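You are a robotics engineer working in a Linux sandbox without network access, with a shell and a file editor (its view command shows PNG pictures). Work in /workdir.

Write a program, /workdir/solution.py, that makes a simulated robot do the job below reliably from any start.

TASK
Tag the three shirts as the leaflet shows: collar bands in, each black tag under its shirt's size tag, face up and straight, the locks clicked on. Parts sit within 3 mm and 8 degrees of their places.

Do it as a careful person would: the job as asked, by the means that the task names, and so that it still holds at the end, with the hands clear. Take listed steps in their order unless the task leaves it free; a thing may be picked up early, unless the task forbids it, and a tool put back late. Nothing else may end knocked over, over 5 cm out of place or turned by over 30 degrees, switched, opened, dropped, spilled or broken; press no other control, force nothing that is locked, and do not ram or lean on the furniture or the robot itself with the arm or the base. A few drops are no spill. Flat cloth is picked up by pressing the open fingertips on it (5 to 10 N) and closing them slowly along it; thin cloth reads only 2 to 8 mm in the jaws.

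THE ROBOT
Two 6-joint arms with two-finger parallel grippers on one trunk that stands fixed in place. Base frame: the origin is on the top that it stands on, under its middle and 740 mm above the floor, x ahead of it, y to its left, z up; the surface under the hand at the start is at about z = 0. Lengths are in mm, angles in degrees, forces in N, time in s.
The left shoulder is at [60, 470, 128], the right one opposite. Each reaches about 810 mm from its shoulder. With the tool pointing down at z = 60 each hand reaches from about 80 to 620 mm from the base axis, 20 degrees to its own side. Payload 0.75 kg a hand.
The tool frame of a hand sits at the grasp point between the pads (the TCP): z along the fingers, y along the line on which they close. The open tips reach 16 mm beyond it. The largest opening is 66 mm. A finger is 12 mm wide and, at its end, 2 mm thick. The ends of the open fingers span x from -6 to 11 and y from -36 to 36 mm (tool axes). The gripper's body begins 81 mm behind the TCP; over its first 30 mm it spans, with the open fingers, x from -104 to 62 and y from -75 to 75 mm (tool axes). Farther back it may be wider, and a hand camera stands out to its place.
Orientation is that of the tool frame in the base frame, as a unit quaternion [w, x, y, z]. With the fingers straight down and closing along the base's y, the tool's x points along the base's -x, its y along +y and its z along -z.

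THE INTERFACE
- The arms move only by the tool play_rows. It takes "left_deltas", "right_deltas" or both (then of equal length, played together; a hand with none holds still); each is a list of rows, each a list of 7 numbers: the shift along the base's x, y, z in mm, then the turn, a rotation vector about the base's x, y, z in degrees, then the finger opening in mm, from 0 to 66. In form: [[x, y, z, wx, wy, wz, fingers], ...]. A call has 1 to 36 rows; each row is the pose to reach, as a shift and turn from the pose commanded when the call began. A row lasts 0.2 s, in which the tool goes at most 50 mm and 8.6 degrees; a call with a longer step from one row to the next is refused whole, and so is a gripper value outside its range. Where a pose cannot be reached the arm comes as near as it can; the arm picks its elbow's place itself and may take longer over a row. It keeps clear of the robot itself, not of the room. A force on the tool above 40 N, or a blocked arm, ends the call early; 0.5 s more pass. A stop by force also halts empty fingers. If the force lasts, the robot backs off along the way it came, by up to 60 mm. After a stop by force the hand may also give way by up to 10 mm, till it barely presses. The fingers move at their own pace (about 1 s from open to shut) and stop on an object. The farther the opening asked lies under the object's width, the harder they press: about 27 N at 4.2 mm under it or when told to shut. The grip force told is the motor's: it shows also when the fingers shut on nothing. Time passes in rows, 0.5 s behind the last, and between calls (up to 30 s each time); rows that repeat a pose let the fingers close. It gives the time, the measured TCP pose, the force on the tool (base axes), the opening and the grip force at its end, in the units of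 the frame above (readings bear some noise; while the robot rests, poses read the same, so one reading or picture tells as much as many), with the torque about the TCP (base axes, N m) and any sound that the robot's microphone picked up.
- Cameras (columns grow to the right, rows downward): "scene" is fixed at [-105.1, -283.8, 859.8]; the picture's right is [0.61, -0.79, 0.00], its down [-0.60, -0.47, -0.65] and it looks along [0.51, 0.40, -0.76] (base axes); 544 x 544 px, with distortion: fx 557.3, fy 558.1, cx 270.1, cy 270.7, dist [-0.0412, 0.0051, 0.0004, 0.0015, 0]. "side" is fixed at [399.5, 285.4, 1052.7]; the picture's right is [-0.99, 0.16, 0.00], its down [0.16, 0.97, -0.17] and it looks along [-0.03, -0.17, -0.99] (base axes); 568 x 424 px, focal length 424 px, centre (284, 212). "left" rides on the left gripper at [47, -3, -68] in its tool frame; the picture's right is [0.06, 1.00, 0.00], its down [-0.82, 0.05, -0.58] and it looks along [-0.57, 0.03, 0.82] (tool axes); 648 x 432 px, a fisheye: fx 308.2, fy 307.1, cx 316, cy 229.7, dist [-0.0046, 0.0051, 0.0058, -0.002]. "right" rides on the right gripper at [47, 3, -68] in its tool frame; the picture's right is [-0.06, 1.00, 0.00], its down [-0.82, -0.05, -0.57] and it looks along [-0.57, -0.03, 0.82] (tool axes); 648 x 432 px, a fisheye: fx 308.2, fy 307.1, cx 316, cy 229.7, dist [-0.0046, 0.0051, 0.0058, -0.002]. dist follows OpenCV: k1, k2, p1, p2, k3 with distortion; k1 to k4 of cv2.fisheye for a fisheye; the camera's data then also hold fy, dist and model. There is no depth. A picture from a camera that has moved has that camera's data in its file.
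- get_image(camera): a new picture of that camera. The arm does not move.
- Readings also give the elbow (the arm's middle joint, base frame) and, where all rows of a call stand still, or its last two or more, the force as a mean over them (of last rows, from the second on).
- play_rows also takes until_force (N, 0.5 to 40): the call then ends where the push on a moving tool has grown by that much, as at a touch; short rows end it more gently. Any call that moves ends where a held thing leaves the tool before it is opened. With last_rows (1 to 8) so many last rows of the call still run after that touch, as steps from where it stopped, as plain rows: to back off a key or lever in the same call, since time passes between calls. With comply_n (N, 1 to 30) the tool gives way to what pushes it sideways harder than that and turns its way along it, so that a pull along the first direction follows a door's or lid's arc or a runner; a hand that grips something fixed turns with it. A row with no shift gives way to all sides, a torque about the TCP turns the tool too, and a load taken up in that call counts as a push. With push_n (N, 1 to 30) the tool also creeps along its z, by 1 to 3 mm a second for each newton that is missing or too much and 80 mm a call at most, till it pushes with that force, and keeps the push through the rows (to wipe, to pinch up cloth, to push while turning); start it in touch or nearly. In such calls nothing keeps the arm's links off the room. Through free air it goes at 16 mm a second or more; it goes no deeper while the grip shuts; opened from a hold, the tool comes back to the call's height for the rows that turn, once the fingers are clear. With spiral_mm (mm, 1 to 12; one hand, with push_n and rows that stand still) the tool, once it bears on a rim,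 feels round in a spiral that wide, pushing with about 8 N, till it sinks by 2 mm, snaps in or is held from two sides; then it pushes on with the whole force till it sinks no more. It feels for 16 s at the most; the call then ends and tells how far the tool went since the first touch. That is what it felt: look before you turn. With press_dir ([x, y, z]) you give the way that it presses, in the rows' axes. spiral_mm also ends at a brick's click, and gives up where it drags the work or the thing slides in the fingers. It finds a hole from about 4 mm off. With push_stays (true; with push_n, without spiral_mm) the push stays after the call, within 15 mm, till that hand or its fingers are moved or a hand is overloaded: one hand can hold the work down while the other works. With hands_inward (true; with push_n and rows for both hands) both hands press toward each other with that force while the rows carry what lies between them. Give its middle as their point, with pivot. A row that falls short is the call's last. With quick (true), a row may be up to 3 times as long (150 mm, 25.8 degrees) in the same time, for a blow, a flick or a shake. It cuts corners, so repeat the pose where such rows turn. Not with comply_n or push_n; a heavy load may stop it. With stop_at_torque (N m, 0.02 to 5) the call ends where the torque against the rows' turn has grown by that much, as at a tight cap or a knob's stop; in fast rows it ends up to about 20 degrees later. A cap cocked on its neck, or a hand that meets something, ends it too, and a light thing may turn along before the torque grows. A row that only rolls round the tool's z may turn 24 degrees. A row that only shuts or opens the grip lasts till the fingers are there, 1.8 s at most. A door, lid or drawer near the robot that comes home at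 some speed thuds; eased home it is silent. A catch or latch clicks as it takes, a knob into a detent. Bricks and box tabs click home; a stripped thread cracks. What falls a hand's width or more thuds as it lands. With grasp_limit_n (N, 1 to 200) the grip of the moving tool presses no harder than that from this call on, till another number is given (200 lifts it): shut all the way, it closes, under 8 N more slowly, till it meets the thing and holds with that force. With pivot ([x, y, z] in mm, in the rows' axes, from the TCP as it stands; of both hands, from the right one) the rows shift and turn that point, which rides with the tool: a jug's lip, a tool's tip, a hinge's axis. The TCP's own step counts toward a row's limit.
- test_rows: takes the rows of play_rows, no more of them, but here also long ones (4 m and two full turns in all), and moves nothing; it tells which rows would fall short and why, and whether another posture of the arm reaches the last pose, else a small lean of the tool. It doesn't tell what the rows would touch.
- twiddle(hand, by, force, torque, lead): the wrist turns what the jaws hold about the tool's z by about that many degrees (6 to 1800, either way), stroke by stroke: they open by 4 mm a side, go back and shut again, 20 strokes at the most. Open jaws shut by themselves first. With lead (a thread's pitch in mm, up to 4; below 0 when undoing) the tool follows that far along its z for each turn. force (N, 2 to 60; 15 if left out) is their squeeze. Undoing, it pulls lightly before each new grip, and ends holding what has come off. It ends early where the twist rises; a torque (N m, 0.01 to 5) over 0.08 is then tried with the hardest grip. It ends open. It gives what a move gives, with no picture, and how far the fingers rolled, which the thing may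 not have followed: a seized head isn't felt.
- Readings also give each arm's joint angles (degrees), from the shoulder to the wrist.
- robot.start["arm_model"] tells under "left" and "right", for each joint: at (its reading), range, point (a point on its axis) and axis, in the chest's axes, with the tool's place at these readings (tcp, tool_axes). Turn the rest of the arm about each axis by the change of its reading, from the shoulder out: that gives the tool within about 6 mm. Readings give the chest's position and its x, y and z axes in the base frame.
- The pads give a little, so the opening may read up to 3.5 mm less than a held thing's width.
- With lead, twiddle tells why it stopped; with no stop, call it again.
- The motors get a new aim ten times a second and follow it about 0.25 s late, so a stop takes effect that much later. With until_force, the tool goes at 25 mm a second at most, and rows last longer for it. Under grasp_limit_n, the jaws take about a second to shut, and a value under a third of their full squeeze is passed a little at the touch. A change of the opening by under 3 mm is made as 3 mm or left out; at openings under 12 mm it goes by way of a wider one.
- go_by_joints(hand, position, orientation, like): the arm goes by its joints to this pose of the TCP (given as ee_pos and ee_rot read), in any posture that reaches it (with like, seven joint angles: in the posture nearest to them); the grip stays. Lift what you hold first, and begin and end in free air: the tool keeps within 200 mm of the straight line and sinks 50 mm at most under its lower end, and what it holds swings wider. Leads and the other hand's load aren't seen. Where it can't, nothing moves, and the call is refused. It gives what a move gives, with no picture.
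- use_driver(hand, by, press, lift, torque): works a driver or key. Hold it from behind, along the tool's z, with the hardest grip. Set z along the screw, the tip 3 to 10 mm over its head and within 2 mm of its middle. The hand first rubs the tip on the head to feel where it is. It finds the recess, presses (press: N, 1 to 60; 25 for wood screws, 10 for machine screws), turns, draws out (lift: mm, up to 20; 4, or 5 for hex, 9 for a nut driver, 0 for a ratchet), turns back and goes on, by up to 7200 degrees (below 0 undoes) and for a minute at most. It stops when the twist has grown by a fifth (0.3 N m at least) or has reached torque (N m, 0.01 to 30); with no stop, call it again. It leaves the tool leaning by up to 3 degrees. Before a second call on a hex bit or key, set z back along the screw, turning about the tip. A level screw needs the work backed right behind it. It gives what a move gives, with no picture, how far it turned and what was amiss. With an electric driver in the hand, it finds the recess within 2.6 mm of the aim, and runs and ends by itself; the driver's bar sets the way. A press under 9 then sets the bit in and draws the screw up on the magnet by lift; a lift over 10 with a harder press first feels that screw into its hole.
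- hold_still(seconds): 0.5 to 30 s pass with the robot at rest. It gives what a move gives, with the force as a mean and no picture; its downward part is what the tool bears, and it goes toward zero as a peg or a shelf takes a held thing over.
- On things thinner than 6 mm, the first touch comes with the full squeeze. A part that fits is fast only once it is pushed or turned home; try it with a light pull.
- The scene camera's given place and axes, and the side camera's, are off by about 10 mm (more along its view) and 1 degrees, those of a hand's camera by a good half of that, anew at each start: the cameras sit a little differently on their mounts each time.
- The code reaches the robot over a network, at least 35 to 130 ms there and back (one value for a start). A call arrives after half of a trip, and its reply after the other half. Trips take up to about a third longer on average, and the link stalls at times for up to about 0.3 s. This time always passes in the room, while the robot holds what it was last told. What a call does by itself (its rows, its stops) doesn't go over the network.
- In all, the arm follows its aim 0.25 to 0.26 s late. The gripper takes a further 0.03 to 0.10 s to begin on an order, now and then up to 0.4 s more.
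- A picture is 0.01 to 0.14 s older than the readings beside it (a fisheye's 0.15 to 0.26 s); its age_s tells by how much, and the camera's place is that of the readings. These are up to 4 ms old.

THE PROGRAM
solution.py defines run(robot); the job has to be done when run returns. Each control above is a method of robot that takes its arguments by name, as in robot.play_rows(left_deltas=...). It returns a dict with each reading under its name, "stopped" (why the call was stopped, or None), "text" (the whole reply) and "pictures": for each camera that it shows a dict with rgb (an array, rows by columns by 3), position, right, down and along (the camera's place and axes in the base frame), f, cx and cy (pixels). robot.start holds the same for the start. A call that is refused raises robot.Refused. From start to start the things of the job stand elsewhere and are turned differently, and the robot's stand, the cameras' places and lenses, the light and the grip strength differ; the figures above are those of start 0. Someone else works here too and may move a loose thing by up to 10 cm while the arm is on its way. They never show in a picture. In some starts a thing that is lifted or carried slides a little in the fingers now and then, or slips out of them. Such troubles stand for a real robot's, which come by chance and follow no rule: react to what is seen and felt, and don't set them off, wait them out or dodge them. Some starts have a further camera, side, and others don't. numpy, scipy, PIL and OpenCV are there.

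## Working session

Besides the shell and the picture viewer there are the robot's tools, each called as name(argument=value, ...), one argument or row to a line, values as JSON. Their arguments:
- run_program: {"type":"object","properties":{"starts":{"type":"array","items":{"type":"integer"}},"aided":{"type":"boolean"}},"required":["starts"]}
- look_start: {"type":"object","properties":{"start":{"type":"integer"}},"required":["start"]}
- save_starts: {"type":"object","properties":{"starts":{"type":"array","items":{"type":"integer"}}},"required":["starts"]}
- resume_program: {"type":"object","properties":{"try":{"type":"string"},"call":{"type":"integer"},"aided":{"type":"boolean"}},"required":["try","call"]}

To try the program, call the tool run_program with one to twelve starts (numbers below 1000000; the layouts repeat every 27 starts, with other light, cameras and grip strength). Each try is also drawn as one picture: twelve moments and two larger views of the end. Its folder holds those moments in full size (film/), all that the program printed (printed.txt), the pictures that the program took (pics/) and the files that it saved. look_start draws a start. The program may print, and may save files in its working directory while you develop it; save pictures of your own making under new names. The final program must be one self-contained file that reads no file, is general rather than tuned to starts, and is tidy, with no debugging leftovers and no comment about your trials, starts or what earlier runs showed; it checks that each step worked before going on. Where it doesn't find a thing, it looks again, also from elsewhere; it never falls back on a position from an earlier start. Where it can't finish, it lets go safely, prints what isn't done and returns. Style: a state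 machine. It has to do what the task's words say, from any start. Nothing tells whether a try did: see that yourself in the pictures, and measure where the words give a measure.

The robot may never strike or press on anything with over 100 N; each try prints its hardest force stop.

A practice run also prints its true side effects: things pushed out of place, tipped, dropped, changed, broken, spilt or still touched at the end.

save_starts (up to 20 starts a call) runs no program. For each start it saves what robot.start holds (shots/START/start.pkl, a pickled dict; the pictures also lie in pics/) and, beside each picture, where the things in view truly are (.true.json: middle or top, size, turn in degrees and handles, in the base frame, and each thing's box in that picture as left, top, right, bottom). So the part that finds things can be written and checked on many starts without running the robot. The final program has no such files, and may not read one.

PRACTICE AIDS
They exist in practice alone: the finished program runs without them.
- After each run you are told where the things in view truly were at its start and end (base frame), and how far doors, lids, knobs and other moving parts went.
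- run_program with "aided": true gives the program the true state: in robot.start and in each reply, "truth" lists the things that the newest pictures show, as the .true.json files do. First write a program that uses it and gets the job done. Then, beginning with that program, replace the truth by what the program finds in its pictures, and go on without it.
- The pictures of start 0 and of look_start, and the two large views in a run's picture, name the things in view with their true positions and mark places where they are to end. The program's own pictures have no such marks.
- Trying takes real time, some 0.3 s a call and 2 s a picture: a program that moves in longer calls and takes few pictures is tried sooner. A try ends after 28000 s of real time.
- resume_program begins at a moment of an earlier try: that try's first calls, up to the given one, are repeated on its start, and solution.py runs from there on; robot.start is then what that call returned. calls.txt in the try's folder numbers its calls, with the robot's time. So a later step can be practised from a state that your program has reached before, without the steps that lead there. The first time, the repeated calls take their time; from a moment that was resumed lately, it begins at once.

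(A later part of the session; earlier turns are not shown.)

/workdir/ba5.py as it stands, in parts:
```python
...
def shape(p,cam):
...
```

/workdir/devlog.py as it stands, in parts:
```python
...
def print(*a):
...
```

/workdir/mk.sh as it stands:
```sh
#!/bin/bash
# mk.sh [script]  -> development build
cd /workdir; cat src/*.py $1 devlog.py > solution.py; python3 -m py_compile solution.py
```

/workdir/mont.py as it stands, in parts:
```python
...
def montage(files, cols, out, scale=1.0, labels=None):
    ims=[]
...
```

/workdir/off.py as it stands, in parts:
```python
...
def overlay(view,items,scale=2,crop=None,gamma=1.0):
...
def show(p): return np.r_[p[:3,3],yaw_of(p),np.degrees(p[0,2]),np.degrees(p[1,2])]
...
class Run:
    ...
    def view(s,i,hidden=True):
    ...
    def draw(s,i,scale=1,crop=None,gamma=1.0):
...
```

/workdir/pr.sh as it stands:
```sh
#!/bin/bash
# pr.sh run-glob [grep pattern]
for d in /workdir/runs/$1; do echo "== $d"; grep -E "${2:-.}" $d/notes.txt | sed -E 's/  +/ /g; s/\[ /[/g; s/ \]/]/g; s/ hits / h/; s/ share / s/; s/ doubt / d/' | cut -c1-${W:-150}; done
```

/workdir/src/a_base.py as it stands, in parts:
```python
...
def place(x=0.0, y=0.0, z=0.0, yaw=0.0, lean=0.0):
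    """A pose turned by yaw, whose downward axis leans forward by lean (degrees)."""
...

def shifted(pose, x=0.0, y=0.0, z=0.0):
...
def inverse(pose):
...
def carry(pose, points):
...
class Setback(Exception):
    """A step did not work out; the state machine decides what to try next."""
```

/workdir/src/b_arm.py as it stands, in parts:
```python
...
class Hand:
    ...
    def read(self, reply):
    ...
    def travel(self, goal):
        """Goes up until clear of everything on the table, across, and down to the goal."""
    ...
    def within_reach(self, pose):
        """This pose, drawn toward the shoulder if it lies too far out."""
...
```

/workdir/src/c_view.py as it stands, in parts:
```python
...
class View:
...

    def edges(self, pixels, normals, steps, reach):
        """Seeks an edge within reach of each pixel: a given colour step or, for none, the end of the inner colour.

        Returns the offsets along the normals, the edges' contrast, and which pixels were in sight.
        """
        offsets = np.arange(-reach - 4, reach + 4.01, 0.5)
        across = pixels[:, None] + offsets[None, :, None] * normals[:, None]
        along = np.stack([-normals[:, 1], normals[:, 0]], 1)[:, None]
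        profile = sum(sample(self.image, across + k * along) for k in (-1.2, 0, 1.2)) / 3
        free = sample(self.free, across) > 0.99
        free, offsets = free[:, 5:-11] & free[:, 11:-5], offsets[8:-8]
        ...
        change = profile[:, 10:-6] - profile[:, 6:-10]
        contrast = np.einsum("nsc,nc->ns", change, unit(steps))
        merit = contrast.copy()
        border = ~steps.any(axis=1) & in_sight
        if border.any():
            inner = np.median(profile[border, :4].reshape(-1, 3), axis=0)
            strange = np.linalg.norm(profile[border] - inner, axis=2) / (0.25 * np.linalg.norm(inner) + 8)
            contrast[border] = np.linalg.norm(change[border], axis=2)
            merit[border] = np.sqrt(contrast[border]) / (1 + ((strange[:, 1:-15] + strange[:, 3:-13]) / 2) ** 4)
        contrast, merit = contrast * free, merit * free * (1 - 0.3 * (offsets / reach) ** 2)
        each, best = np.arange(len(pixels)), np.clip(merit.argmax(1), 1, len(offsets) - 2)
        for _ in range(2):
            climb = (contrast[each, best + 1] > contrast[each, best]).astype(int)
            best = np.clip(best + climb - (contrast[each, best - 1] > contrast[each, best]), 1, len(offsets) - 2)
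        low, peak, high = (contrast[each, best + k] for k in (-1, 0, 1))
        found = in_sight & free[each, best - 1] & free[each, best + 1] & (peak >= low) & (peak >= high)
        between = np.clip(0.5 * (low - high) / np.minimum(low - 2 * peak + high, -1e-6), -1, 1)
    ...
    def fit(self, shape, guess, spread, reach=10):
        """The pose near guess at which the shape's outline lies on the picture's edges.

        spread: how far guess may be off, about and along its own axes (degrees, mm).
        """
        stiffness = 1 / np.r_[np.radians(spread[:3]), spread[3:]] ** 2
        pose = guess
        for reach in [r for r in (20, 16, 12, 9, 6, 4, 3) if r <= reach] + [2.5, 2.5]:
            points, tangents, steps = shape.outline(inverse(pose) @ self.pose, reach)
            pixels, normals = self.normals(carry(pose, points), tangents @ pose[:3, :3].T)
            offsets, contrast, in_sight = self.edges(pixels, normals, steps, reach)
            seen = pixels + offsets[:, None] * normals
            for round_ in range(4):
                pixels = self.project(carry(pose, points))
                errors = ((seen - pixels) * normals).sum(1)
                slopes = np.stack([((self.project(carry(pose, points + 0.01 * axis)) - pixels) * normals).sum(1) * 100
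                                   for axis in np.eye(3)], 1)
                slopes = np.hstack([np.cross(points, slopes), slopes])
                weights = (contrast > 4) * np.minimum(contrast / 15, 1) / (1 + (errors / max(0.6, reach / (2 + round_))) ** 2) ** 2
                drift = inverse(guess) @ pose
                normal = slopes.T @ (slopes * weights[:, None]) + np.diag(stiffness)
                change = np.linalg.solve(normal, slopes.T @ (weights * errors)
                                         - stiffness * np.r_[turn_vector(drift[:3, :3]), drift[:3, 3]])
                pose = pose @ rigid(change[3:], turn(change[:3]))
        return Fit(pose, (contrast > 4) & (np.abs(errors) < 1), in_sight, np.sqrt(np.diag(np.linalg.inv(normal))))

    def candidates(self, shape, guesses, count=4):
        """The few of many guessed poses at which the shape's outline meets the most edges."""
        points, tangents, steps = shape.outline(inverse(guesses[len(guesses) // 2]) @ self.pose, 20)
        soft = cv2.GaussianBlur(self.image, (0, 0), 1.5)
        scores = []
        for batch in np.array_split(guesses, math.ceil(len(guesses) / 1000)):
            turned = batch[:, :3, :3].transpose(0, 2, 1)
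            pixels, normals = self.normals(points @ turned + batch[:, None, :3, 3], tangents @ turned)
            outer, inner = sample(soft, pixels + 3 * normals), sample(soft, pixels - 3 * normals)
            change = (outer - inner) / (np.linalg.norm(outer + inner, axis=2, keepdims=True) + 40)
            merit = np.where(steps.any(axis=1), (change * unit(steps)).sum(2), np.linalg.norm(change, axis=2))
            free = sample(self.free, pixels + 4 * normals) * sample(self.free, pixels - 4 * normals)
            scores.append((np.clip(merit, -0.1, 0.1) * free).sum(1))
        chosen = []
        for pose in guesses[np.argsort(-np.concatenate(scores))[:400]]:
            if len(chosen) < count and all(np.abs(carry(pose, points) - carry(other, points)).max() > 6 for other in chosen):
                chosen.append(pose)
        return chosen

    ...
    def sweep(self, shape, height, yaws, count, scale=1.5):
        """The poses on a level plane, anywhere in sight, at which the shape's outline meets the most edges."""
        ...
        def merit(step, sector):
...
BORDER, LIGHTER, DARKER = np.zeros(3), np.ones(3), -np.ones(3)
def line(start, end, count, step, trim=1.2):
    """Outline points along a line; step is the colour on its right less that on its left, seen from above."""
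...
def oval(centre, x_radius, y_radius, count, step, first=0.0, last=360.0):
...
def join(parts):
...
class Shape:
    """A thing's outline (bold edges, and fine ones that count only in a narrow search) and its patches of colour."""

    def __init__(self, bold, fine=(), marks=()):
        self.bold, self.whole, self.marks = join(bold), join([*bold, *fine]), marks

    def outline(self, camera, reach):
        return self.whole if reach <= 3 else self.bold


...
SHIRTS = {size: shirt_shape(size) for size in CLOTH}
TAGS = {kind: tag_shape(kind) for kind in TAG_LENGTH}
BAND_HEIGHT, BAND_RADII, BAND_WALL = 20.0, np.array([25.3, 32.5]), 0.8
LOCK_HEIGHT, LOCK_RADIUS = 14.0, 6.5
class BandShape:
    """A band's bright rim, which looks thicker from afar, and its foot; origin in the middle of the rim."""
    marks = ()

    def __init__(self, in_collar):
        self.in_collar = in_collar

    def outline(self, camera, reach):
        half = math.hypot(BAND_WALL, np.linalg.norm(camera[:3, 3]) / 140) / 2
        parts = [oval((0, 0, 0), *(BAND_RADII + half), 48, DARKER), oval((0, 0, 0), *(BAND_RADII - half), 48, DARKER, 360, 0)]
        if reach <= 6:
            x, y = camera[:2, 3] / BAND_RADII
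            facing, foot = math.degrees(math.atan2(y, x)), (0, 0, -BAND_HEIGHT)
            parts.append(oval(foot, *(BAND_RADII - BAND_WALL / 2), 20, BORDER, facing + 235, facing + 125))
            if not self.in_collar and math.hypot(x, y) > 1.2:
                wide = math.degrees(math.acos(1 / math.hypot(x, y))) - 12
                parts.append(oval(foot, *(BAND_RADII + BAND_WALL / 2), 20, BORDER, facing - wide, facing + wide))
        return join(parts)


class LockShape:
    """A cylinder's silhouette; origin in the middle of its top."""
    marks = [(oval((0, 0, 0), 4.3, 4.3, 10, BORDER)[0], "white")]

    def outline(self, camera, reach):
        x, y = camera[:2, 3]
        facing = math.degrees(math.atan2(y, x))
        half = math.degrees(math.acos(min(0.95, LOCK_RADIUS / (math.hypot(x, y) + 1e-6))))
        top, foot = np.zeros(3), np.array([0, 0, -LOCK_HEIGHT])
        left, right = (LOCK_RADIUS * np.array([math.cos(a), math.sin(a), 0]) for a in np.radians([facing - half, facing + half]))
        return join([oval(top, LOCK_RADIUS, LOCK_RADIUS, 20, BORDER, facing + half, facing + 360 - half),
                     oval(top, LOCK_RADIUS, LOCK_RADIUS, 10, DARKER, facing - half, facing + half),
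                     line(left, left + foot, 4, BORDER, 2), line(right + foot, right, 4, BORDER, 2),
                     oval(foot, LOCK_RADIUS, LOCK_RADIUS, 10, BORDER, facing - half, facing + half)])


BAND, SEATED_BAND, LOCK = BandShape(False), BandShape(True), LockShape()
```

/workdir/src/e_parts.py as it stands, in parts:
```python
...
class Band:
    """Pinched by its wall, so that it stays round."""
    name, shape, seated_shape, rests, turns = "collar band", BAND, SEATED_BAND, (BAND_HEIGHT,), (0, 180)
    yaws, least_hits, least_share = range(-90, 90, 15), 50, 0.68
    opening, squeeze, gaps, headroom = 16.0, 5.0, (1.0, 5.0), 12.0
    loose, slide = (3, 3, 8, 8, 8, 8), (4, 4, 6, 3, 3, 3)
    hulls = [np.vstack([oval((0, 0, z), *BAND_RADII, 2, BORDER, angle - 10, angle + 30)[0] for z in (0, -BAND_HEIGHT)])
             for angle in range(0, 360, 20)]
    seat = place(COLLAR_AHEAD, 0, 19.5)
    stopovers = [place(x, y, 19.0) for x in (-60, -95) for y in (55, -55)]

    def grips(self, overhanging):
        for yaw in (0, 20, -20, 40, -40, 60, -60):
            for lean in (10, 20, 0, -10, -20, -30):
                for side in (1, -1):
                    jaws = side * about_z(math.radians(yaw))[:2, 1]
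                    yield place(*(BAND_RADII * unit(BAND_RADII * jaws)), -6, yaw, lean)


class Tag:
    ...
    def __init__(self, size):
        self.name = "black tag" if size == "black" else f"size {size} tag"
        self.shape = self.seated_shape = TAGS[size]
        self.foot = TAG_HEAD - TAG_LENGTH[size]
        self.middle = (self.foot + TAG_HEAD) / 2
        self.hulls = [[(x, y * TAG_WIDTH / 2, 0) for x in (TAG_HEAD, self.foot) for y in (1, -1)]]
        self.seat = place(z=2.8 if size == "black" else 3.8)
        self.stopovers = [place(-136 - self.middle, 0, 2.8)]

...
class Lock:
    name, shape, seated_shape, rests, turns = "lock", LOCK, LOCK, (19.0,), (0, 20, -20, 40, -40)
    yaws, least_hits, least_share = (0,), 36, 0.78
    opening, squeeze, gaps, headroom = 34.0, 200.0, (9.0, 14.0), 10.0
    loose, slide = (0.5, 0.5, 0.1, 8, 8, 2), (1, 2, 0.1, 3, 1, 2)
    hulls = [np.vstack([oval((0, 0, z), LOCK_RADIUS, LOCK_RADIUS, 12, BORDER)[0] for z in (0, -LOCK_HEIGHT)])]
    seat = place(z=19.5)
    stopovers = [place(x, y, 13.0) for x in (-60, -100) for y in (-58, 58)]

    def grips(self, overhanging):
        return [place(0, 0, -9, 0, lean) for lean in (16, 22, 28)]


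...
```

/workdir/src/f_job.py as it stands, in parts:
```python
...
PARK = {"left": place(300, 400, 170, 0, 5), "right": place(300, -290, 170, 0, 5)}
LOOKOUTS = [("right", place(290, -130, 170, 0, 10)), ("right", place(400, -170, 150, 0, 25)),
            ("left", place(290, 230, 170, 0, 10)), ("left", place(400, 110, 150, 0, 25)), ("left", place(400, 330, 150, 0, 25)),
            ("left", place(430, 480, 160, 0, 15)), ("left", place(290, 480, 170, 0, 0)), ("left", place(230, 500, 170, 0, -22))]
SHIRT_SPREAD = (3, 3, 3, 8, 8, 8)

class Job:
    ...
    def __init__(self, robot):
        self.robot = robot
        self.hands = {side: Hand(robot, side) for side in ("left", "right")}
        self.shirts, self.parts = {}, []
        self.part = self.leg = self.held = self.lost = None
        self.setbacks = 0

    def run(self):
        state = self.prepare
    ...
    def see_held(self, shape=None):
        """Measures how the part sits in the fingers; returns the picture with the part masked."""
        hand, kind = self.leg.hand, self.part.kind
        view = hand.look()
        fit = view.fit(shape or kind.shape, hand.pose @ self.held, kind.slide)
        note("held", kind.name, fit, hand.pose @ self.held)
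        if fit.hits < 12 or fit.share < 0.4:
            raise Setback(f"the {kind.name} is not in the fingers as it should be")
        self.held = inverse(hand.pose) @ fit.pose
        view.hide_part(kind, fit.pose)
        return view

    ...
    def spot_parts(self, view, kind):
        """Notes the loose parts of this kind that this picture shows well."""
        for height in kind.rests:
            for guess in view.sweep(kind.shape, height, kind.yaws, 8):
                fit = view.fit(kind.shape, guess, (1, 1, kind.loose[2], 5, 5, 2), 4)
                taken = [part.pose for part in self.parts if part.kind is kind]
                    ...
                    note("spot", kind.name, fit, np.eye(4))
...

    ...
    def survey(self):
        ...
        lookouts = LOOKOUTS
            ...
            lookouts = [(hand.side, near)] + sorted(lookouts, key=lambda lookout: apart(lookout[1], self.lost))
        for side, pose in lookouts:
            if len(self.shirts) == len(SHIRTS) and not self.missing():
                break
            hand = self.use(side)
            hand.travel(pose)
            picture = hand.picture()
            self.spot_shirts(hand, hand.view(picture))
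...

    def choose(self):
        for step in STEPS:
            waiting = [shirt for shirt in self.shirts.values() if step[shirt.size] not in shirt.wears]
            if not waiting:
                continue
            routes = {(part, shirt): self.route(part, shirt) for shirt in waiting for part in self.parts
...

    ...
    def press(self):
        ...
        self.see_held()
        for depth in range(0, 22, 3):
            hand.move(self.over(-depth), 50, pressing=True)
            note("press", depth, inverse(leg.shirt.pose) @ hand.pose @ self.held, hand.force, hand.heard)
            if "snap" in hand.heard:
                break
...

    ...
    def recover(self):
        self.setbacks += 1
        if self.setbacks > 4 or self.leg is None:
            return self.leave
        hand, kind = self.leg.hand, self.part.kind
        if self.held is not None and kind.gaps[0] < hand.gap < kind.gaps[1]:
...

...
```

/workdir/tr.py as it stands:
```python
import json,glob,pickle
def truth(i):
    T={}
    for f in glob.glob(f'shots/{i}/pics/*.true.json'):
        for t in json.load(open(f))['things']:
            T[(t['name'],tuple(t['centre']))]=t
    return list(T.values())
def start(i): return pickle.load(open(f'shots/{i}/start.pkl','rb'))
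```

run_program(
  starts=[1,2],
  aided=true,
)

```text
start 1: the program ran to its end; ended at 728 s after 472 calls; force stops 0; side effects: none; picture: runs/021_start1/film.png
truly, at the start (base frame, mm): shirt board middle [310.0, 56.0, 20.0], turned -90.0 degrees; collar band middle [231.0, 477.0, 10.0], turned -110.0 degrees; black hang tag middle [499.0, 350.0, 14.0], turned -90.0 degrees; size six tag middle [501.0, 104.0, 14.0], turned -90.0 degrees; collar band middle [331.0, 462.0, 10.0], turned -88.0 degrees; black hang tag middle [499.0, 186.0, 14.0], turned -90.0 degrees; size four tag middle [503.0, -60.0, 14.0], turned -90.0 degrees; collar band middle [415.0, 487.0, 10.0], turned -85.0 degrees; black hang tag middle [499.0, 22.0, 14.0], turned -90.0 degrees; size eight tag middle [499.0, 268.0, 14.0], turned -90.0 degrees; tag lock middle [520.0, -140.0, 12.0], turned 90.0 degrees; tag lock middle [484.0, -182.0, 12.0], turned 90.0 degrees; tag lock middle [520.0, -224.0, 12.0], turned 90.0 degrees; tag rack middle [502.0, 70.0, 7.0], turned -90.0 degrees; tagging leaflet middle [666.0, 51.0, 133.0], turned -92.0 degrees; eyelet middle [370.0, -425.0, 8.0], turned 90.0 degrees
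truly, at the end (base frame, mm): shirt board middle [310.0, 56.0, 20.0], turned -90.0 degrees; collar band middle [394.0, 55.0, 32.0], turned -91.0 degrees; black hang tag middle [311.0, 269.0, 25.0], turned -90.0 degrees; size six tag middle [317.0, 269.0, 25.0], turned -90.0 degrees; collar band middle [392.0, -158.0, 32.0], turned -91.0 degrees; black hang tag middle [310.0, 55.0, 25.0], turned -90.0 degrees; size four tag middle [317.0, 55.0, 25.0], turned -91.0 degrees; collar band middle [395.0, 268.0, 32.0], turned -91.0 degrees; black hang tag middle [308.0, -158.0, 25.0], turned -91.0 degrees; size eight tag middle [312.0, -158.0, 25.0], turned -90.0 degrees; tag lock middle [349.0, 269.0, 35.0], turned 93.0 degrees; tag lock middle [347.0, 56.0, 35.0], turned 110.0 degrees; tag lock middle [346.0, -157.0, 35.0], turned 89.0 degrees; thumb nut middle [310.0, -425.0, 7.0], turned 90.0 degrees; thumb nut middle [250.0, -425.0, 7.0], turned 90.0 degrees; eyelet middle [370.0, -425.0, 8.0], turned 90.0 degrees
Setback: not all parts are in sight and in reach
Setback: the lock is not in the fingers as it should be
Setback: the lock is not in the fingers as it should be

start 2: the program ran to its end; ended at 279 s after 231 calls; force stops 0; side effects: none; picture: runs/021_start2/film.png
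truly, at the start (base frame, mm): shirt board middle [260.0, 54.0, 20.0], turned -95.0 degrees; collar band middle [199.0, 450.0, 10.0], turned -114.0 degrees; black hang tag middle [477.0, 342.0, 14.0], turned -89.0 degrees; size six tag middle [483.0, 96.0, 14.0], turned -89.0 degrees; collar band middle [318.0, 504.0, 10.0], turned -78.0 degrees; black hang tag middle [480.0, 178.0, 14.0], turned -89.0 degrees; size four tag middle [487.0, -68.0, 14.0], turned -89.0 degrees; collar band middle [408.0, 442.0, 10.0], turned -85.0 degrees; black hang tag middle [482.0, 14.0, 14.0], turned -89.0 degrees; size eight tag middle [478.0, 260.0, 14.0], turned -89.0 degrees; tag lock middle [506.0, -147.0, 12.0], turned 91.0 degrees; tag lock middle [470.0, -190.0, 12.0], turned 91.0 degrees; tag lock middle [507.0, -231.0, 12.0], turned 91.0 degrees; tag rack middle [484.0, 62.0, 7.0], turned -89.0 degrees; thumb nut middle [310.0, -425.0, 7.0], turned 90.0 degrees; eyelet middle [370.0, -425.0, 8.0], turned 90.0 degrees
truly, at the end (base frame, mm): shirt board middle [260.0, 54.0, 20.0], turned -95.0 degrees; collar band middle [199.0, 450.0, 10.0], turned -114.0 degrees; black hang tag middle [279.0, 267.0, 25.0], turned -96.0 degrees; size six tag middle [285.0, 266.0, 25.0], turned -95.0 degrees; collar band middle [318.0, 504.0, 10.0], turned -78.0 degrees; black hang tag middle [480.0, 178.0, 14.0], turned -89.0 degrees; size four tag middle [487.0, -68.0, 14.0], turned -89.0 degrees; collar band middle [362.0, 258.0, 32.0], turned -95.0 degrees; black hang tag middle [482.0, 14.0, 14.0], turned -89.0 degrees; size eight tag middle [478.0, 260.0, 14.0], turned -89.0 degrees; tag lock middle [506.0, -147.0, 12.0], turned 91.0 degrees; tag lock middle [470.0, -190.0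, 12.0], turned 91.0 degrees; tag lock middle [507.0, -231.0, 12.0], turned 91.0 degrees; thumb nut middle [310.0, -425.0, 7.0], turned 90.0 degrees; thumb nut middle [250.0, -425.0, 7.0], turned 90.0 degrees; eyelet middle [370.0, -425.0, 8.0], turned 90.0 degrees
Setback: not all parts are in sight and in reach
Setback: not all parts are in sight and in reach
Setback: not all parts are in sight and in reach
Setback: not all parts are in sight and in reach
Setback: not all parts are in sight and in reach
```

```bash
cd /workdir && ./pr.sh '021*' 'PRINT|check|hole|press|band \[|lost' | head -120
```

```text
== /workdir/runs/021_start1
c80 v49 band [0.1 0.1 5.1 0.3 0.3 -0.1]
c86 v51 check collar band h112 s0.97 d0.48/1.65 [0.7 -0.2 0.6 -0. -0.2 0.1] [([392.0, -158.0, 32.0], -91.0, 0)]
c108 v57 band [0.4 -0.9 6. -0.1 -0.5 1.3]
c114 v59 check collar band h104 s0.90 d0.69/1.55 [0.5 -0.5 0.5 -1.3 -0.1 0.5] [([393.0, 54.0, 32.0], -91.0, 0)]
c135 v65 band [-0.4 -0.9 5.7 -0.4 0.1 0.6]
c141 v67 check collar band h96 s0.83 d0.67/1.68 [0.3 -0.2 0.4 -0.2 -0.3 0.2] [([394.0, 268.0, 32.0], -91.0, 0)]
c180 v78 hole [0.6 -0.5 12.5 0. -0.3 -0.8]
c185 v80 check black tag h58 s0.89 d0.63/0.82 [-0.2 -1.2 -0.5 0. 0.3 0.1] [([308.0, -158.0, 25.0], -91.0, 0)]
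c204 v86 hole [0.1 -0.5 12.3 -0.3 -0.2 0.1]
c209 v88 check black tag h67 s0.92 d0.27/0.86 [0.7 -1.3 -0.3 -0. 0.2 0.2] [([310.0, 55.0, 25.0], -91.0, 0)]
c227 v94 hole [0.1 -1.2 13.1 -0.3 -0. 0.]
c232 v96 check black tag h64 s0.86 d0.29/0.85 [-0.7 -0. 0.1 0.2 -0.2 0.3] [([310.0, 269.0, 25.0], -90.0, 0)]
c269 v107 hole [0.2 0.9 13.6 0.2 -0.4 -0.2]
c274 v109 check size 8 tag h86 s0.92 d0.23/0.82 [-0.1 -1.2 -0.4 0.2 -0. 0.2] [([312.0, -158.0, 25.0], -90.0, 0)]
c293 v115 hole [-0.8 -0.2 12.9 0.1 -0. 0.3]
c298 v117 check size 4 tag h101 s0.95 d0.22/0.77 [-0.7 -0.8 0.5 -0. 0.9 0.] [([317.0, 55.0, 25.0], -91.0, 0)]
c317 v123 hole [-0.2 0.2 12.3 -0.1 0.1 0.1]
c322 v125 check size 6 tag h102 s0.96 d0.26/0.80 [0.1 0. 0.2 0.2 -0.2 0.4] [([317.0, 269.0, 25.0], -90.0, 0)]
c322 v125 PRINT Setback: not all parts are in sight and in reach
c325 v127 lost [343.6 269.5 31.9 1.7 0.1 0.2] [('size six tag', [317.0, 269.0, 25.0], -90.0, 0), ('size four tag', [317.0, 55.0, 25.0], -91.0, 0), ('s
c384 v156 press 0 [1.2 0.3 20.8 0.1 -0.4 -0.1] [2.9 -2.9 6.6] 
c385 v156 press 3 [1.2 0.2 19.6 0.2 -0.4 0.1] [1.7 -0.4 11.] 
c386 v156 press 6 [1.6 0. 19.4 0.3 -0.6 0.2] [-0.2 1.3 19.] 
c387 v156 press 9 [1.8 -0.1 19.1 0.4 -0.7 0.2] [-4.1 4.2 25.1] 
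c388 v156 press 12 [2.1 0.6 17.7 0.1 -0.9 0.3] [-6.4 5. 26.6] snap
c394 v158 check lock h46 s0.96 d0.38/0.10 [0.1 -0.2 0.4 -0. -0. 0.] [([349.0, 268.0, 35.0], 93.0, 0)]
c417 v164 press 0 [0.7 -0.1 20.8 -0.1 -0.1 -0.3] [2.5 2.2 5.4] 
c418 v164 press 3 [0.7 0.3 19.9 -0.1 -0.1 -0.4] [0.3 0.4 9.8] 
c419 v164 press 6 [1.2 0.4 19.7 -0. -0.3 -0.6] [0.1 0.5 17.5] 
c420 v164 press 9 [1.3 0.4 19.5 -0. -0.4 -0.7] [-0.3 -1.2 21.9] 
c421 v164 press 12 [1.1 -0.2 18.7 -0.2 -0.6 -0.6] [-3.5 -2.5 22.8] snap
c427 v166 check lock h44 s0.92 d0.38/0.10 [0.1 -0.1 0.2 -0. -0. 0.] [([346.0, -158.0, 35.0], 89.0, 0)]
c440 v170 PRINT Setback: the lock is not in the fingers as it should be
c446 v173 PRINT Setback: the lock is not in the fingers as it should be
c456 v177 press 0 [0.6 0.5 20.4 19.8 -0.2 0.] [-11.8 -26.3 -1.] 
c457 v177 press 3 [0.3 0.6 20.2 20. -0.3 -0.1] [11.8 26.7 0.7] 
c458 v177 press 6 [0.7 0.5 20. 20. -0.3 -0.2] [-1.2 2.8 12.8] 
c459 v177 press 9 [0.8 0.5 20. 20. -0.3 -0.2] [0.1 2.2 14.] 
c460 v177 press 12 [0.8 0.5 20. 20. -0.3 -0.2] [0.5 4. 17.2] 
c461 v177 press 15 [1.1 0.7 19.7 20. -0.4 -0.2] [2. 6.9 22.2] 
c462 v177 press 18 [1.4 0.3 18.5 20. -0.5 -0.4] [1.4 5.5 24.8] snap
c468 v179 check lock h42 s0.88 d0.39/0.10 [0.1 0. 0.2 -0. 0. -0.] [([347.0, 56.0, 35.0], 110.0, 0)]
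== /workdir/runs/021_start2
c55 v37 band [0.1 -0.7 5.2 -0. 0.1 0.1]
c61 v39 check collar band h105 s0.91 d0.56/1.70 [-0. -1.2 0.4 0.6 -0.2 0.] [([362.0, 258.0, 32.0], -95.0, 0)]
c81 v45 hole [-0.1 -0.7 12.3 -0.5 0.2 -0.1]
c86 v47 check black tag h65 s0.80 d0.27/0.91 [-0.2 0.1 -0.1 -0.1 0. 0.4] [([279.0, 267.0, 25.0], -96.0, 0)]
c105 v53 hole [-0.8 -0.5 12. -0.2 0.1 0.3]
c110 v55 check size 6 tag h101 s0.95 d0.27/0.78 [-0.3 0. -0.3 0.3 -0.1 0.6] [([285.0, 266.0, 25.0], -95.0, 0)]
c116 v55 PRINT Setback: not all parts are in sight and in reach
c119 v57 lost [311.7 263.3 30.8 -4.3 0.1 0.2] [('size six tag', [285.0, 266.0, 25.0], -95.0, 0), ('size four tag', [487.0, -68.0, 14.0], -89.0, 0), ('
c143 v66 PRINT Setback: not all parts are in sight and in reach
c146 v68 lost [311.7 263.3 30.8 -4.3 0.1 0.2] [('size six tag', [285.0, 266.0, 25.0], -95.0, 0), ('size four tag', [487.0, -68.0, 14.0], -89.0, 0), ('
c171 v77 PRINT Setback: not all parts are in sight and in reach
c174 v79 lost [311.7 263.3 30.8 -4.3 0.1 0.2] [('size six tag', [285.0, 266.0, 25.0], -95.0, 0), ('size four tag', [487.0, -68.0, 14.0], -89.0, 0), ('
c199 v88 PRINT Setback: not all parts are in sight and in reach
c202 v90 lost [311.7 263.3 30.8 -4.3 0.1 0.2] [('size six tag', [285.0, 266.0, 25.0], -95.0, 0), ('size four tag', [487.0, -68.0, 14.0], -89.0, 0), ('
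c227 v99 PRINT Setback: not all parts are in sight and in reach
```

```bash
cd /workdir && ./pr.sh '021_start2' 'spot|fingers' | head -14;  ./pr.sh '021_start1' 'spot.*lock|held lock|part lock' | head -32; cat > t.py <<'E'
from off import *
A=Run('021_start2'); B=Run('021_start1')
ia=[i for i,v in enumerate(A.D['views']) if v['pic'].get('call') in (16,18)]
montage([A.draw(ia[0]),A.draw(ia[-1]),B.draw(170),B.draw(173)],2,'v/a.png',1.0,['2a','2b','170','173'])
E
python3 t.py
```

```text
== /workdir/runs/021_start2
c8 v0 fingers left h95 s0.99 d0.19/0.24 [5. -3.1 -4.6 -0.1 -0.2 -0.]
c14 v1 fingers right h96 s1.00 d0.17/0.23 [-1.8 2.5 0.5 0.1 -0.1 -0.2]
c16 v6 spot size 4 tag h100 s0.94 d1.62/0.75 [518.9 -61.3 17.5 -1.9 -0.8 -1.]
c16 v8 spot lock h40 s0.83 d1.89/0.97 [466.1 -183.7 18.9 0. -0. -0.1]
c18 v11 spot black tag h72 s0.88 d1.34/0.60 [524.9 29.7 20.1 -1.1 -1.3 -2.7]
c18 v14 spot lock h40 s0.83 d1.77/0.96 [503.9 -222.1 18.8 0. 0. -0.2]
c18 v14 spot lock h43 s0.90 d1.75/0.95 [507.2 -137.9 19. 0. -0.2 -0.2]
c21 v15 spot shirt 6 h170 s1.00 d0.43/0.30 [309.7 258.8 20.9 -5.1 0.9 0.6]
c21 v16 spot collar band h121 s0.89 d1.31/0.60 [311.2 499.8 19.2 13.3 -0.3 -0.1]
c21 v16 spot collar band h105 s0.88 d1.38/0.56 [401.5 439.2 19.6 5.7 -0.5 0.2]
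c21 v17 spot black tag h80 s0.98 d1.34/0.72 [512.8 176.9 14.9 1.1 0.1 -0.1]
c21 v19 spot size 8 tag h106 s1.00 d1.31/0.69 [506.2 258.9 15.1 1. 0.2 0.5]
c23 v20 spot shirt 6 h70 s0.34 d1.18/0.39 [500. 34.5 15.3 -4.1 1.3 0.6]
== /workdir/runs/021_start1
c18 v15 spot lock h40 s0.83 d1.75/0.97 [490.1 -181. 18.9 -0. 0. 0.]
c343 v145 spot lock h41 s0.85 d1.75/0.94 [525.1 -224.3 18.8 0. -0.1 -0.1]
c343 v145 spot lock h42 s0.88 d1.77/0.95 [526.4 -138.8 18.9 0. -0. -0.1]
c346 v146 part lock h45 s0.94 d1.03/0.46 [-5. -0.9 -0.7 0. -0. -0.]
c348 v147 part lock h47 s0.98 d0.53/0.44 [0.8 0.1 1. -0. -0.1 0.]
c353 v148 held lock h15 s0.68 d0.71/0.89 [-0.8 0.2 1.6 -0. -0.8 0.1]
c357 v149 held lock h21 s0.95 d0.49/0.96 [-0.2 0.1 0.2 -0. -0.3 0.]
c360 v150 held lock h22 s1.00 d0.45/0.89 [-0.3 -0.1 0.5 -0. -0.2 0.1]
c368 v151 part lock h32 s0.67 d1.75/0.49 [-11.2 0.4 -1.7 -0. -0. 0.]
c370 v152 part lock h42 s0.88 d0.86/0.47 [2.5 0.1 -4.7 -0. 0. -0.1]
c375 v153 held lock h19 s0.83 d0.66/1.18 [0.6 0.2 0. 0. -1.3 -0.]
c378 v154 held lock h17 s0.77 d0.82/1.21 [0.2 0. -0.3 0. -0. -0.]
c380 v155 held lock h19 s0.86 d0.74/1.17 [0.1 0.1 -0.2 0. -0.3 -0.1]
c383 v156 held lock h19 s0.86 d0.67/1.02 [-0.6 -0.2 0.8 0. -0.3 -0.]
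c398 v159 part lock h47 s0.98 d1.00/0.46 [-3.4 0.4 -0.7 -0. -0. 0.]
c400 v160 part lock h44 s0.92 d0.52/0.44 [0.1 0.2 1.1 0. -0.1 -0.]
c408 v161 held lock h19 s0.83 d0.62/0.91 [0.3 -0.4 -0.3 -0. -0.9 0.1]
c411 v162 held lock h21 s0.91 d0.58/0.91 [-0.9 0. 1.1 -0. -0.5 0.]
c413 v163 held lock h21 s0.95 d0.53/0.90 [-0.2 0.1 0.3 -0. 0.3 -0.2]
c416 v164 held lock h22 s1.00 d0.48/0.89 [0.1 0. -0. -0. -0.1 0.]
c430 v167 part lock h44 s0.92 d1.10/0.47 [-4.2 -1.4 -2.1 0. -0. -0.]
c432 v168 part lock h46 s0.96 d0.52/0.44 [0.3 0.4 0.4 -0. -0.1 0.]
c437 v169 held lock h22 s1.00 d0.47/0.93 [-0.4 -0.3 1.6 -0. -1.2 0.1]
c440 v170 held lock h11 s0.52 d0.88/1.94 [-1.4 0.6 1. -0. 0.3 -0.1]
c444 v172 held lock h14 s0.64 d0.71/1.92 [-0.2 0. 0.3 0. 0.1 0.]
c446 v173 held lock h11 s0.52 d1.51/1.67 [-0.3 0.1 -0.1 0. -0.1 -0.]
c450 v175 held lock h12 s0.57 d0.80/1.93 [0. 0.1 -0.1 -0. -0.1 0.]
c452 v176 held lock h12 s0.57 d1.34/1.57 [-0.4 0.2 0. 0. -0.3 -0.]
c455 v177 held lock h17 s0.77 d0.56/1.03 [0.1 -0.2 0.2 -0. -0.5 0.1]
```

View /workdir/v/a.png

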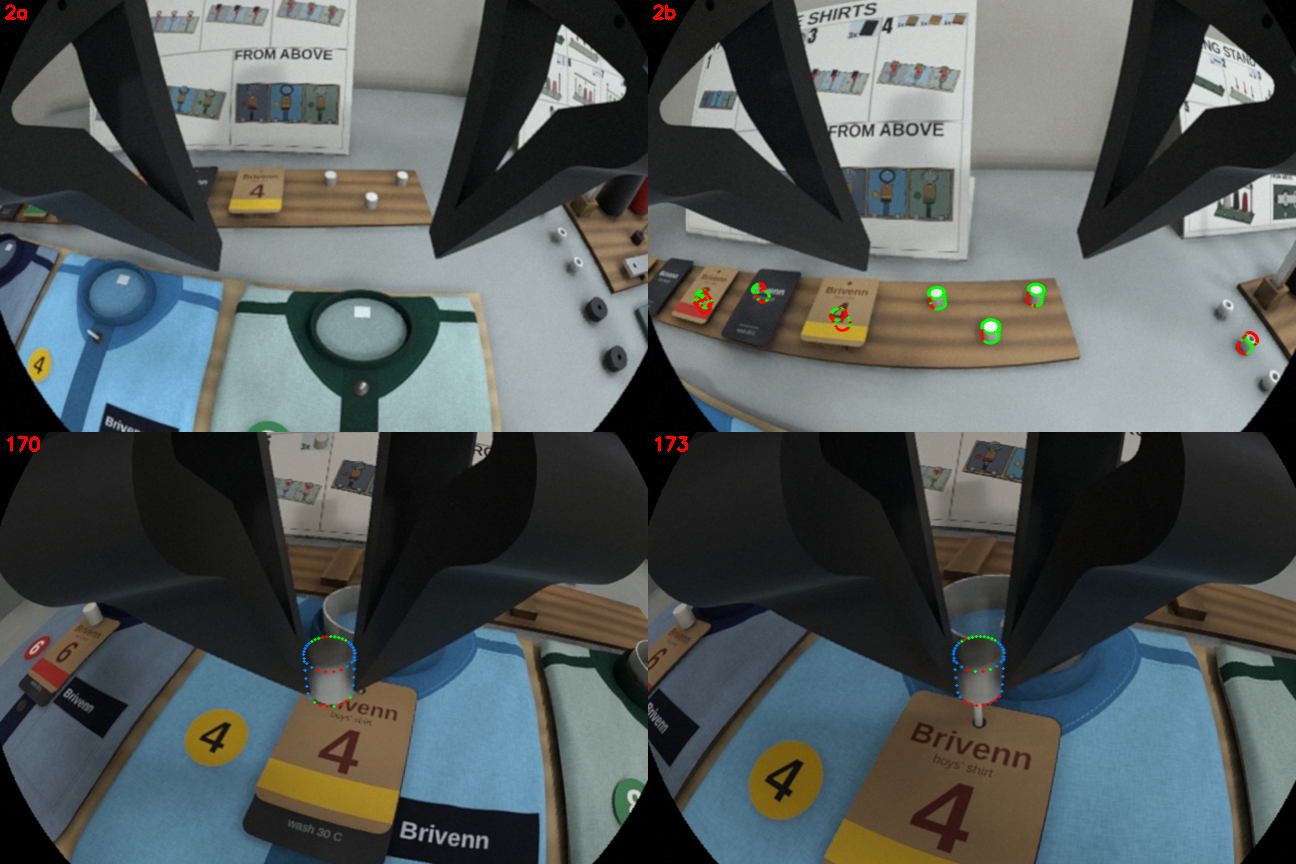

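```bash
cd /workdir && cat > t.py <<'E'
from off import *
B=Run('021_start1')
for f in B.fits:
    if f['shape']=='LOCK' and f['view'] in (8,15) : print(f['view'],f['hits'],'%.2f'%f['share'],show(f['pose'])[:3].round(0),end='; ')
ims=[]
for i in (173,170,150,155,164,147,158,179):
    f=[f for f in B.fits if f['view']==i and f['shape']=='LOCK'][0]
    class F: pass
    o=F(); o.__dict__.update(f)
    ims.append(overlay(B.view(i,False),[(LOCK,o)],4,(carry(f['pose'],(0,0,-7)),(320,380)),0.7))
montage(ims,4,'v/a.png',1.0,list('12345678'))
E
python3 t.py
```

```text
8 5 0.10 [ 253. -160.   19.]; 8 13 0.27 [ 280. -206.   19.]; 8 10 0.21 [ 280. -193.   19.]; 8 9 0.19 [283.  -5.  19.]; 8 9 0.19 [284.  16.  19.]; 8 14 0.29 [ 293. -401.   18.]; 8 17 0.35 [ 291. -103.   19.]; 8 11 0.23 [ 308. -102.   19.]; 15 17 0.35 [ 406. -191.   19.]; 15 27 0.56 [ 411. -155.   19.]; 15 17 0.35 [ 415. -419.   19.]; 15 32 0.67 [ 459. -420.   19.]; 15 40 0.83 [ 490. -181.   19.]; 15 18 0.38 [496. 111.  19.]; 15 16 0.33 [500. -57.  19.]; 15 23 0.48 [504. 114.  19.]; 
```

View /workdir/v/a.png

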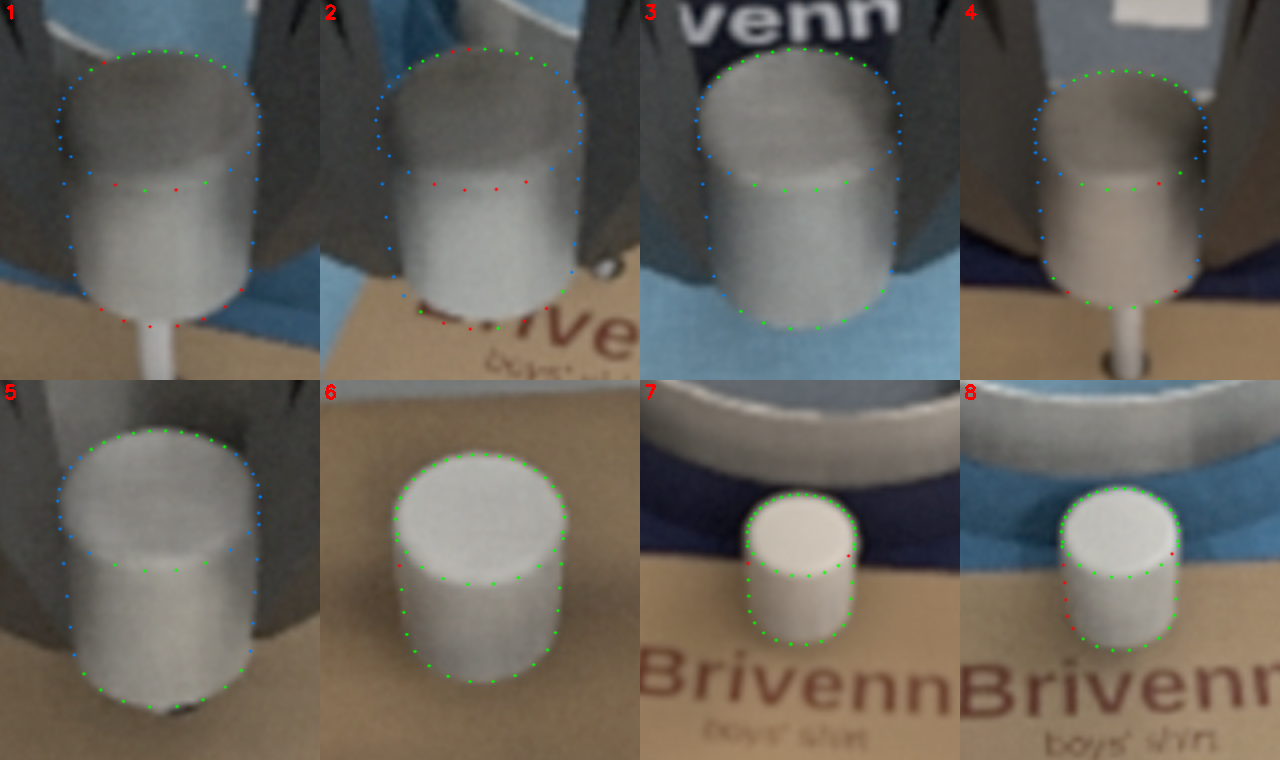

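```bash
cd /workdir && python3 - <<'E'
s=open('src/c_view.py').read()
s=s.replace('''    def edges(self, pixels, normals, steps, reach):
        """Seeks an edge within reach of each pixel: a given colour step or, for none, the end of the inner colour.
''','''    def edges(self, pixels, normals, steps, reach, plain):
        """Seeks an edge within reach of each pixel: a given colour step or, for none, any (if plain, the inner colour's end).
''')
s=s.replace('''            merit[border] = np.sqrt(contrast[border]) / (1 + ((strange[:, 1:-15] + strange[:, 3:-13]) / 2) ** 4)''','''            merit[border] = np.sqrt(contrast[border]) / (1 + plain * ((strange[:, 1:-15] + strange[:, 3:-13]) / 2) ** 4)''')
s=s.replace("self.edges(pixels, normals, steps, reach)","self.edges(pixels, normals, steps, reach, shape.plain)")
s=s.replace('''patches of colour."""
''','''patches of colour."""
    plain = True
''')
s=s.replace("    marks = ()\n","    marks, plain = (), True\n")
a=s.index('class LockShape'); b=s.index('BAND, SEATED_BAND')
s=s[:a]+'''class LockShape:
    """A white cylinder's silhouette; origin in the middle of its top, which is its brightest part unless shaded."""
    marks = [(oval((0, 0, 0), radius, radius, 10, BORDER)[0], "white") for radius in (1.0, 4.3)]

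    def __init__(self, shaded):
        self.plain = not shaded

    def outline(self, camera, reach):
        top, foot, radius = np.zeros(3), np.array([0, 0, -LOCK_HEIGHT]), LOCK_RADIUS
        if reach > 12:
            return oval(top, radius, radius, 24, DARKER)
        x, y = camera[:2, 3]
        facing = math.degrees(math.atan2(y, x))
        half = math.degrees(math.acos(min(0.95, radius / (math.hypot(x, y) + 1e-6))))
        left, right = (radius * np.array([math.cos(a), math.sin(a), 0]) for a in np.radians([facing - half, facing + half]))
        parts = [oval(top, radius, radius, 20, BORDER, facing + half, facing + 360 - half),
                 line(left, left + foot, 4, BORDER, 2), line(right + foot, right, 4, BORDER, 2),
                 oval(foot, radius, radius, 12, BORDER, facing - half, facing + half)]
        return join(parts + [oval(top, radius, radius, 10, DARKER, facing - half, facing + half)] * self.plain)


'''+s[b:]
s=s.replace('BAND, SEATED_BAND, LOCK = BandShape(False), BandShape(True), LockShape()','BAND, SEATED_BAND, LOCK, HELD_LOCK = BandShape(False), BandShape(True), LockShape(False), LockShape(True)')
s=s.replace("shape.outline(inverse(guesses[len(guesses) // 2]) @ self.pose, 20)","shape.outline(inverse(guesses[len(guesses) // 2]) @ self.pose, 12)")
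open('src/c_view.py','w').write(s)

s=open('src/e_parts.py').read()
s=s.replace('''    name, shape, seated_shape, rests, turns = "collar band", BAND, SEATED_BAND, (BAND_HEIGHT,), (0, 180)''','''    name, shape, held_shape, seated_shape = "collar band", BAND, BAND, SEATED_BAND
    rests, turns = (BAND_HEIGHT,), (0, 180)''')
s=s.replace('''    name, shape, seated_shape, rests, turns = "lock", LOCK, LOCK, (19.0,),''','''    name, shape, held_shape, seated_shape = "lock", LOCK, HELD_LOCK, LOCK
    rests, turns = (19.0,),''')
s=s.replace("self.shape = self.seated_shape = TAGS[size]","self.shape = self.held_shape = self.seated_shape = TAGS[size]")
s=s.replace("(0,), 36, 0.78","(0,), 36, 0.74")
open('src/e_parts.py','w').write(s)

s=open('src/f_job.py').read()
s=s.replace("view.fit(shape or kind.shape, hand.pose @ self.held, kind.slide)","view.fit(shape or kind.held_shape, hand.pose @ self.held, kind.slide)")
s=s.replace("if fit.hits < 12 or fit.share < 0.4:","if fit.hits < 8 or fit.share < 0.4:")
a=s.index('LOOKOUTS = '); b=s.index('SHIRT_SPREAD = ')
s=s[:a]+'''LOOKOUTS = [("right", place(230, -100, 170, 0, 5)), ("right", place(400, -170, 150, 0, 25)),
            ("left", place(230, 220, 170, 0, 5)), ("left", place(400, 110, 150, 0, 25)), ("left", place(400, 330, 150, 0, 25)),
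            ("left", place(430, 480, 160, 0, 15)), ("left", place(290, 480, 170, 0, 0)), ("left", place(230, 500, 170, 0, -22))]
'''+s[b:]
s=s.replace('''        for side, pose in lookouts:
''','''        aside = (0, 60, -60)[self.surveys % 3] if self.lost is None else 0
        self.surveys += self.lost is None
        for side, pose in lookouts:
''')
s=s.replace("            hand.travel(pose)\n","            hand.travel(hand.within_reach(shifted(pose, y=aside)))\n")
s=s.replace("        self.setbacks = 0\n\n    def run","        self.setbacks = self.surveys = 0\n\n    def run")
s=s.replace('''    def choose(self):
''','''    def choose(self):
        self.leg = None
        if len(self.shirts) < len(SHIRTS):
            raise Setback("not all shirts are in sight")
''')
s=s.replace('''        if self.setbacks > 4 or self.leg is None:
            return self.leave
''','''        if self.setbacks > 5:
            return self.leave
        if self.leg is None:
            return self.survey
''')
s=s.replace('''        for depth in range(0, 22, 3):''','''        for depth in range(0, 34, 3):''')
s=s.replace('''            if "snap" in hand.heard:''','''            if "snap" in hand.heard or hand.force[2] > 35:''')
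s=s.replace("view.sweep(kind.shape, height, kind.yaws, 8)","view.sweep(kind.shape, height, kind.yaws, 10)")
open('src/f_job.py','w').write(s)
E
./mk.sh
cat > judge.py <<'E'
"""Judges runs from the true end state logged in the last pictures."""
import sys,glob,pickle,math,numpy as np
for d in sorted(sum((glob.glob('/workdir/runs/'+g) for g in sys.argv[1:]),[])):
    print(d.split('/')[-1], open(d+'/printed.txt').read().strip().replace('\n',' | ').replace('Setback: ','')[:400])
E
```

```text
(no output)
```

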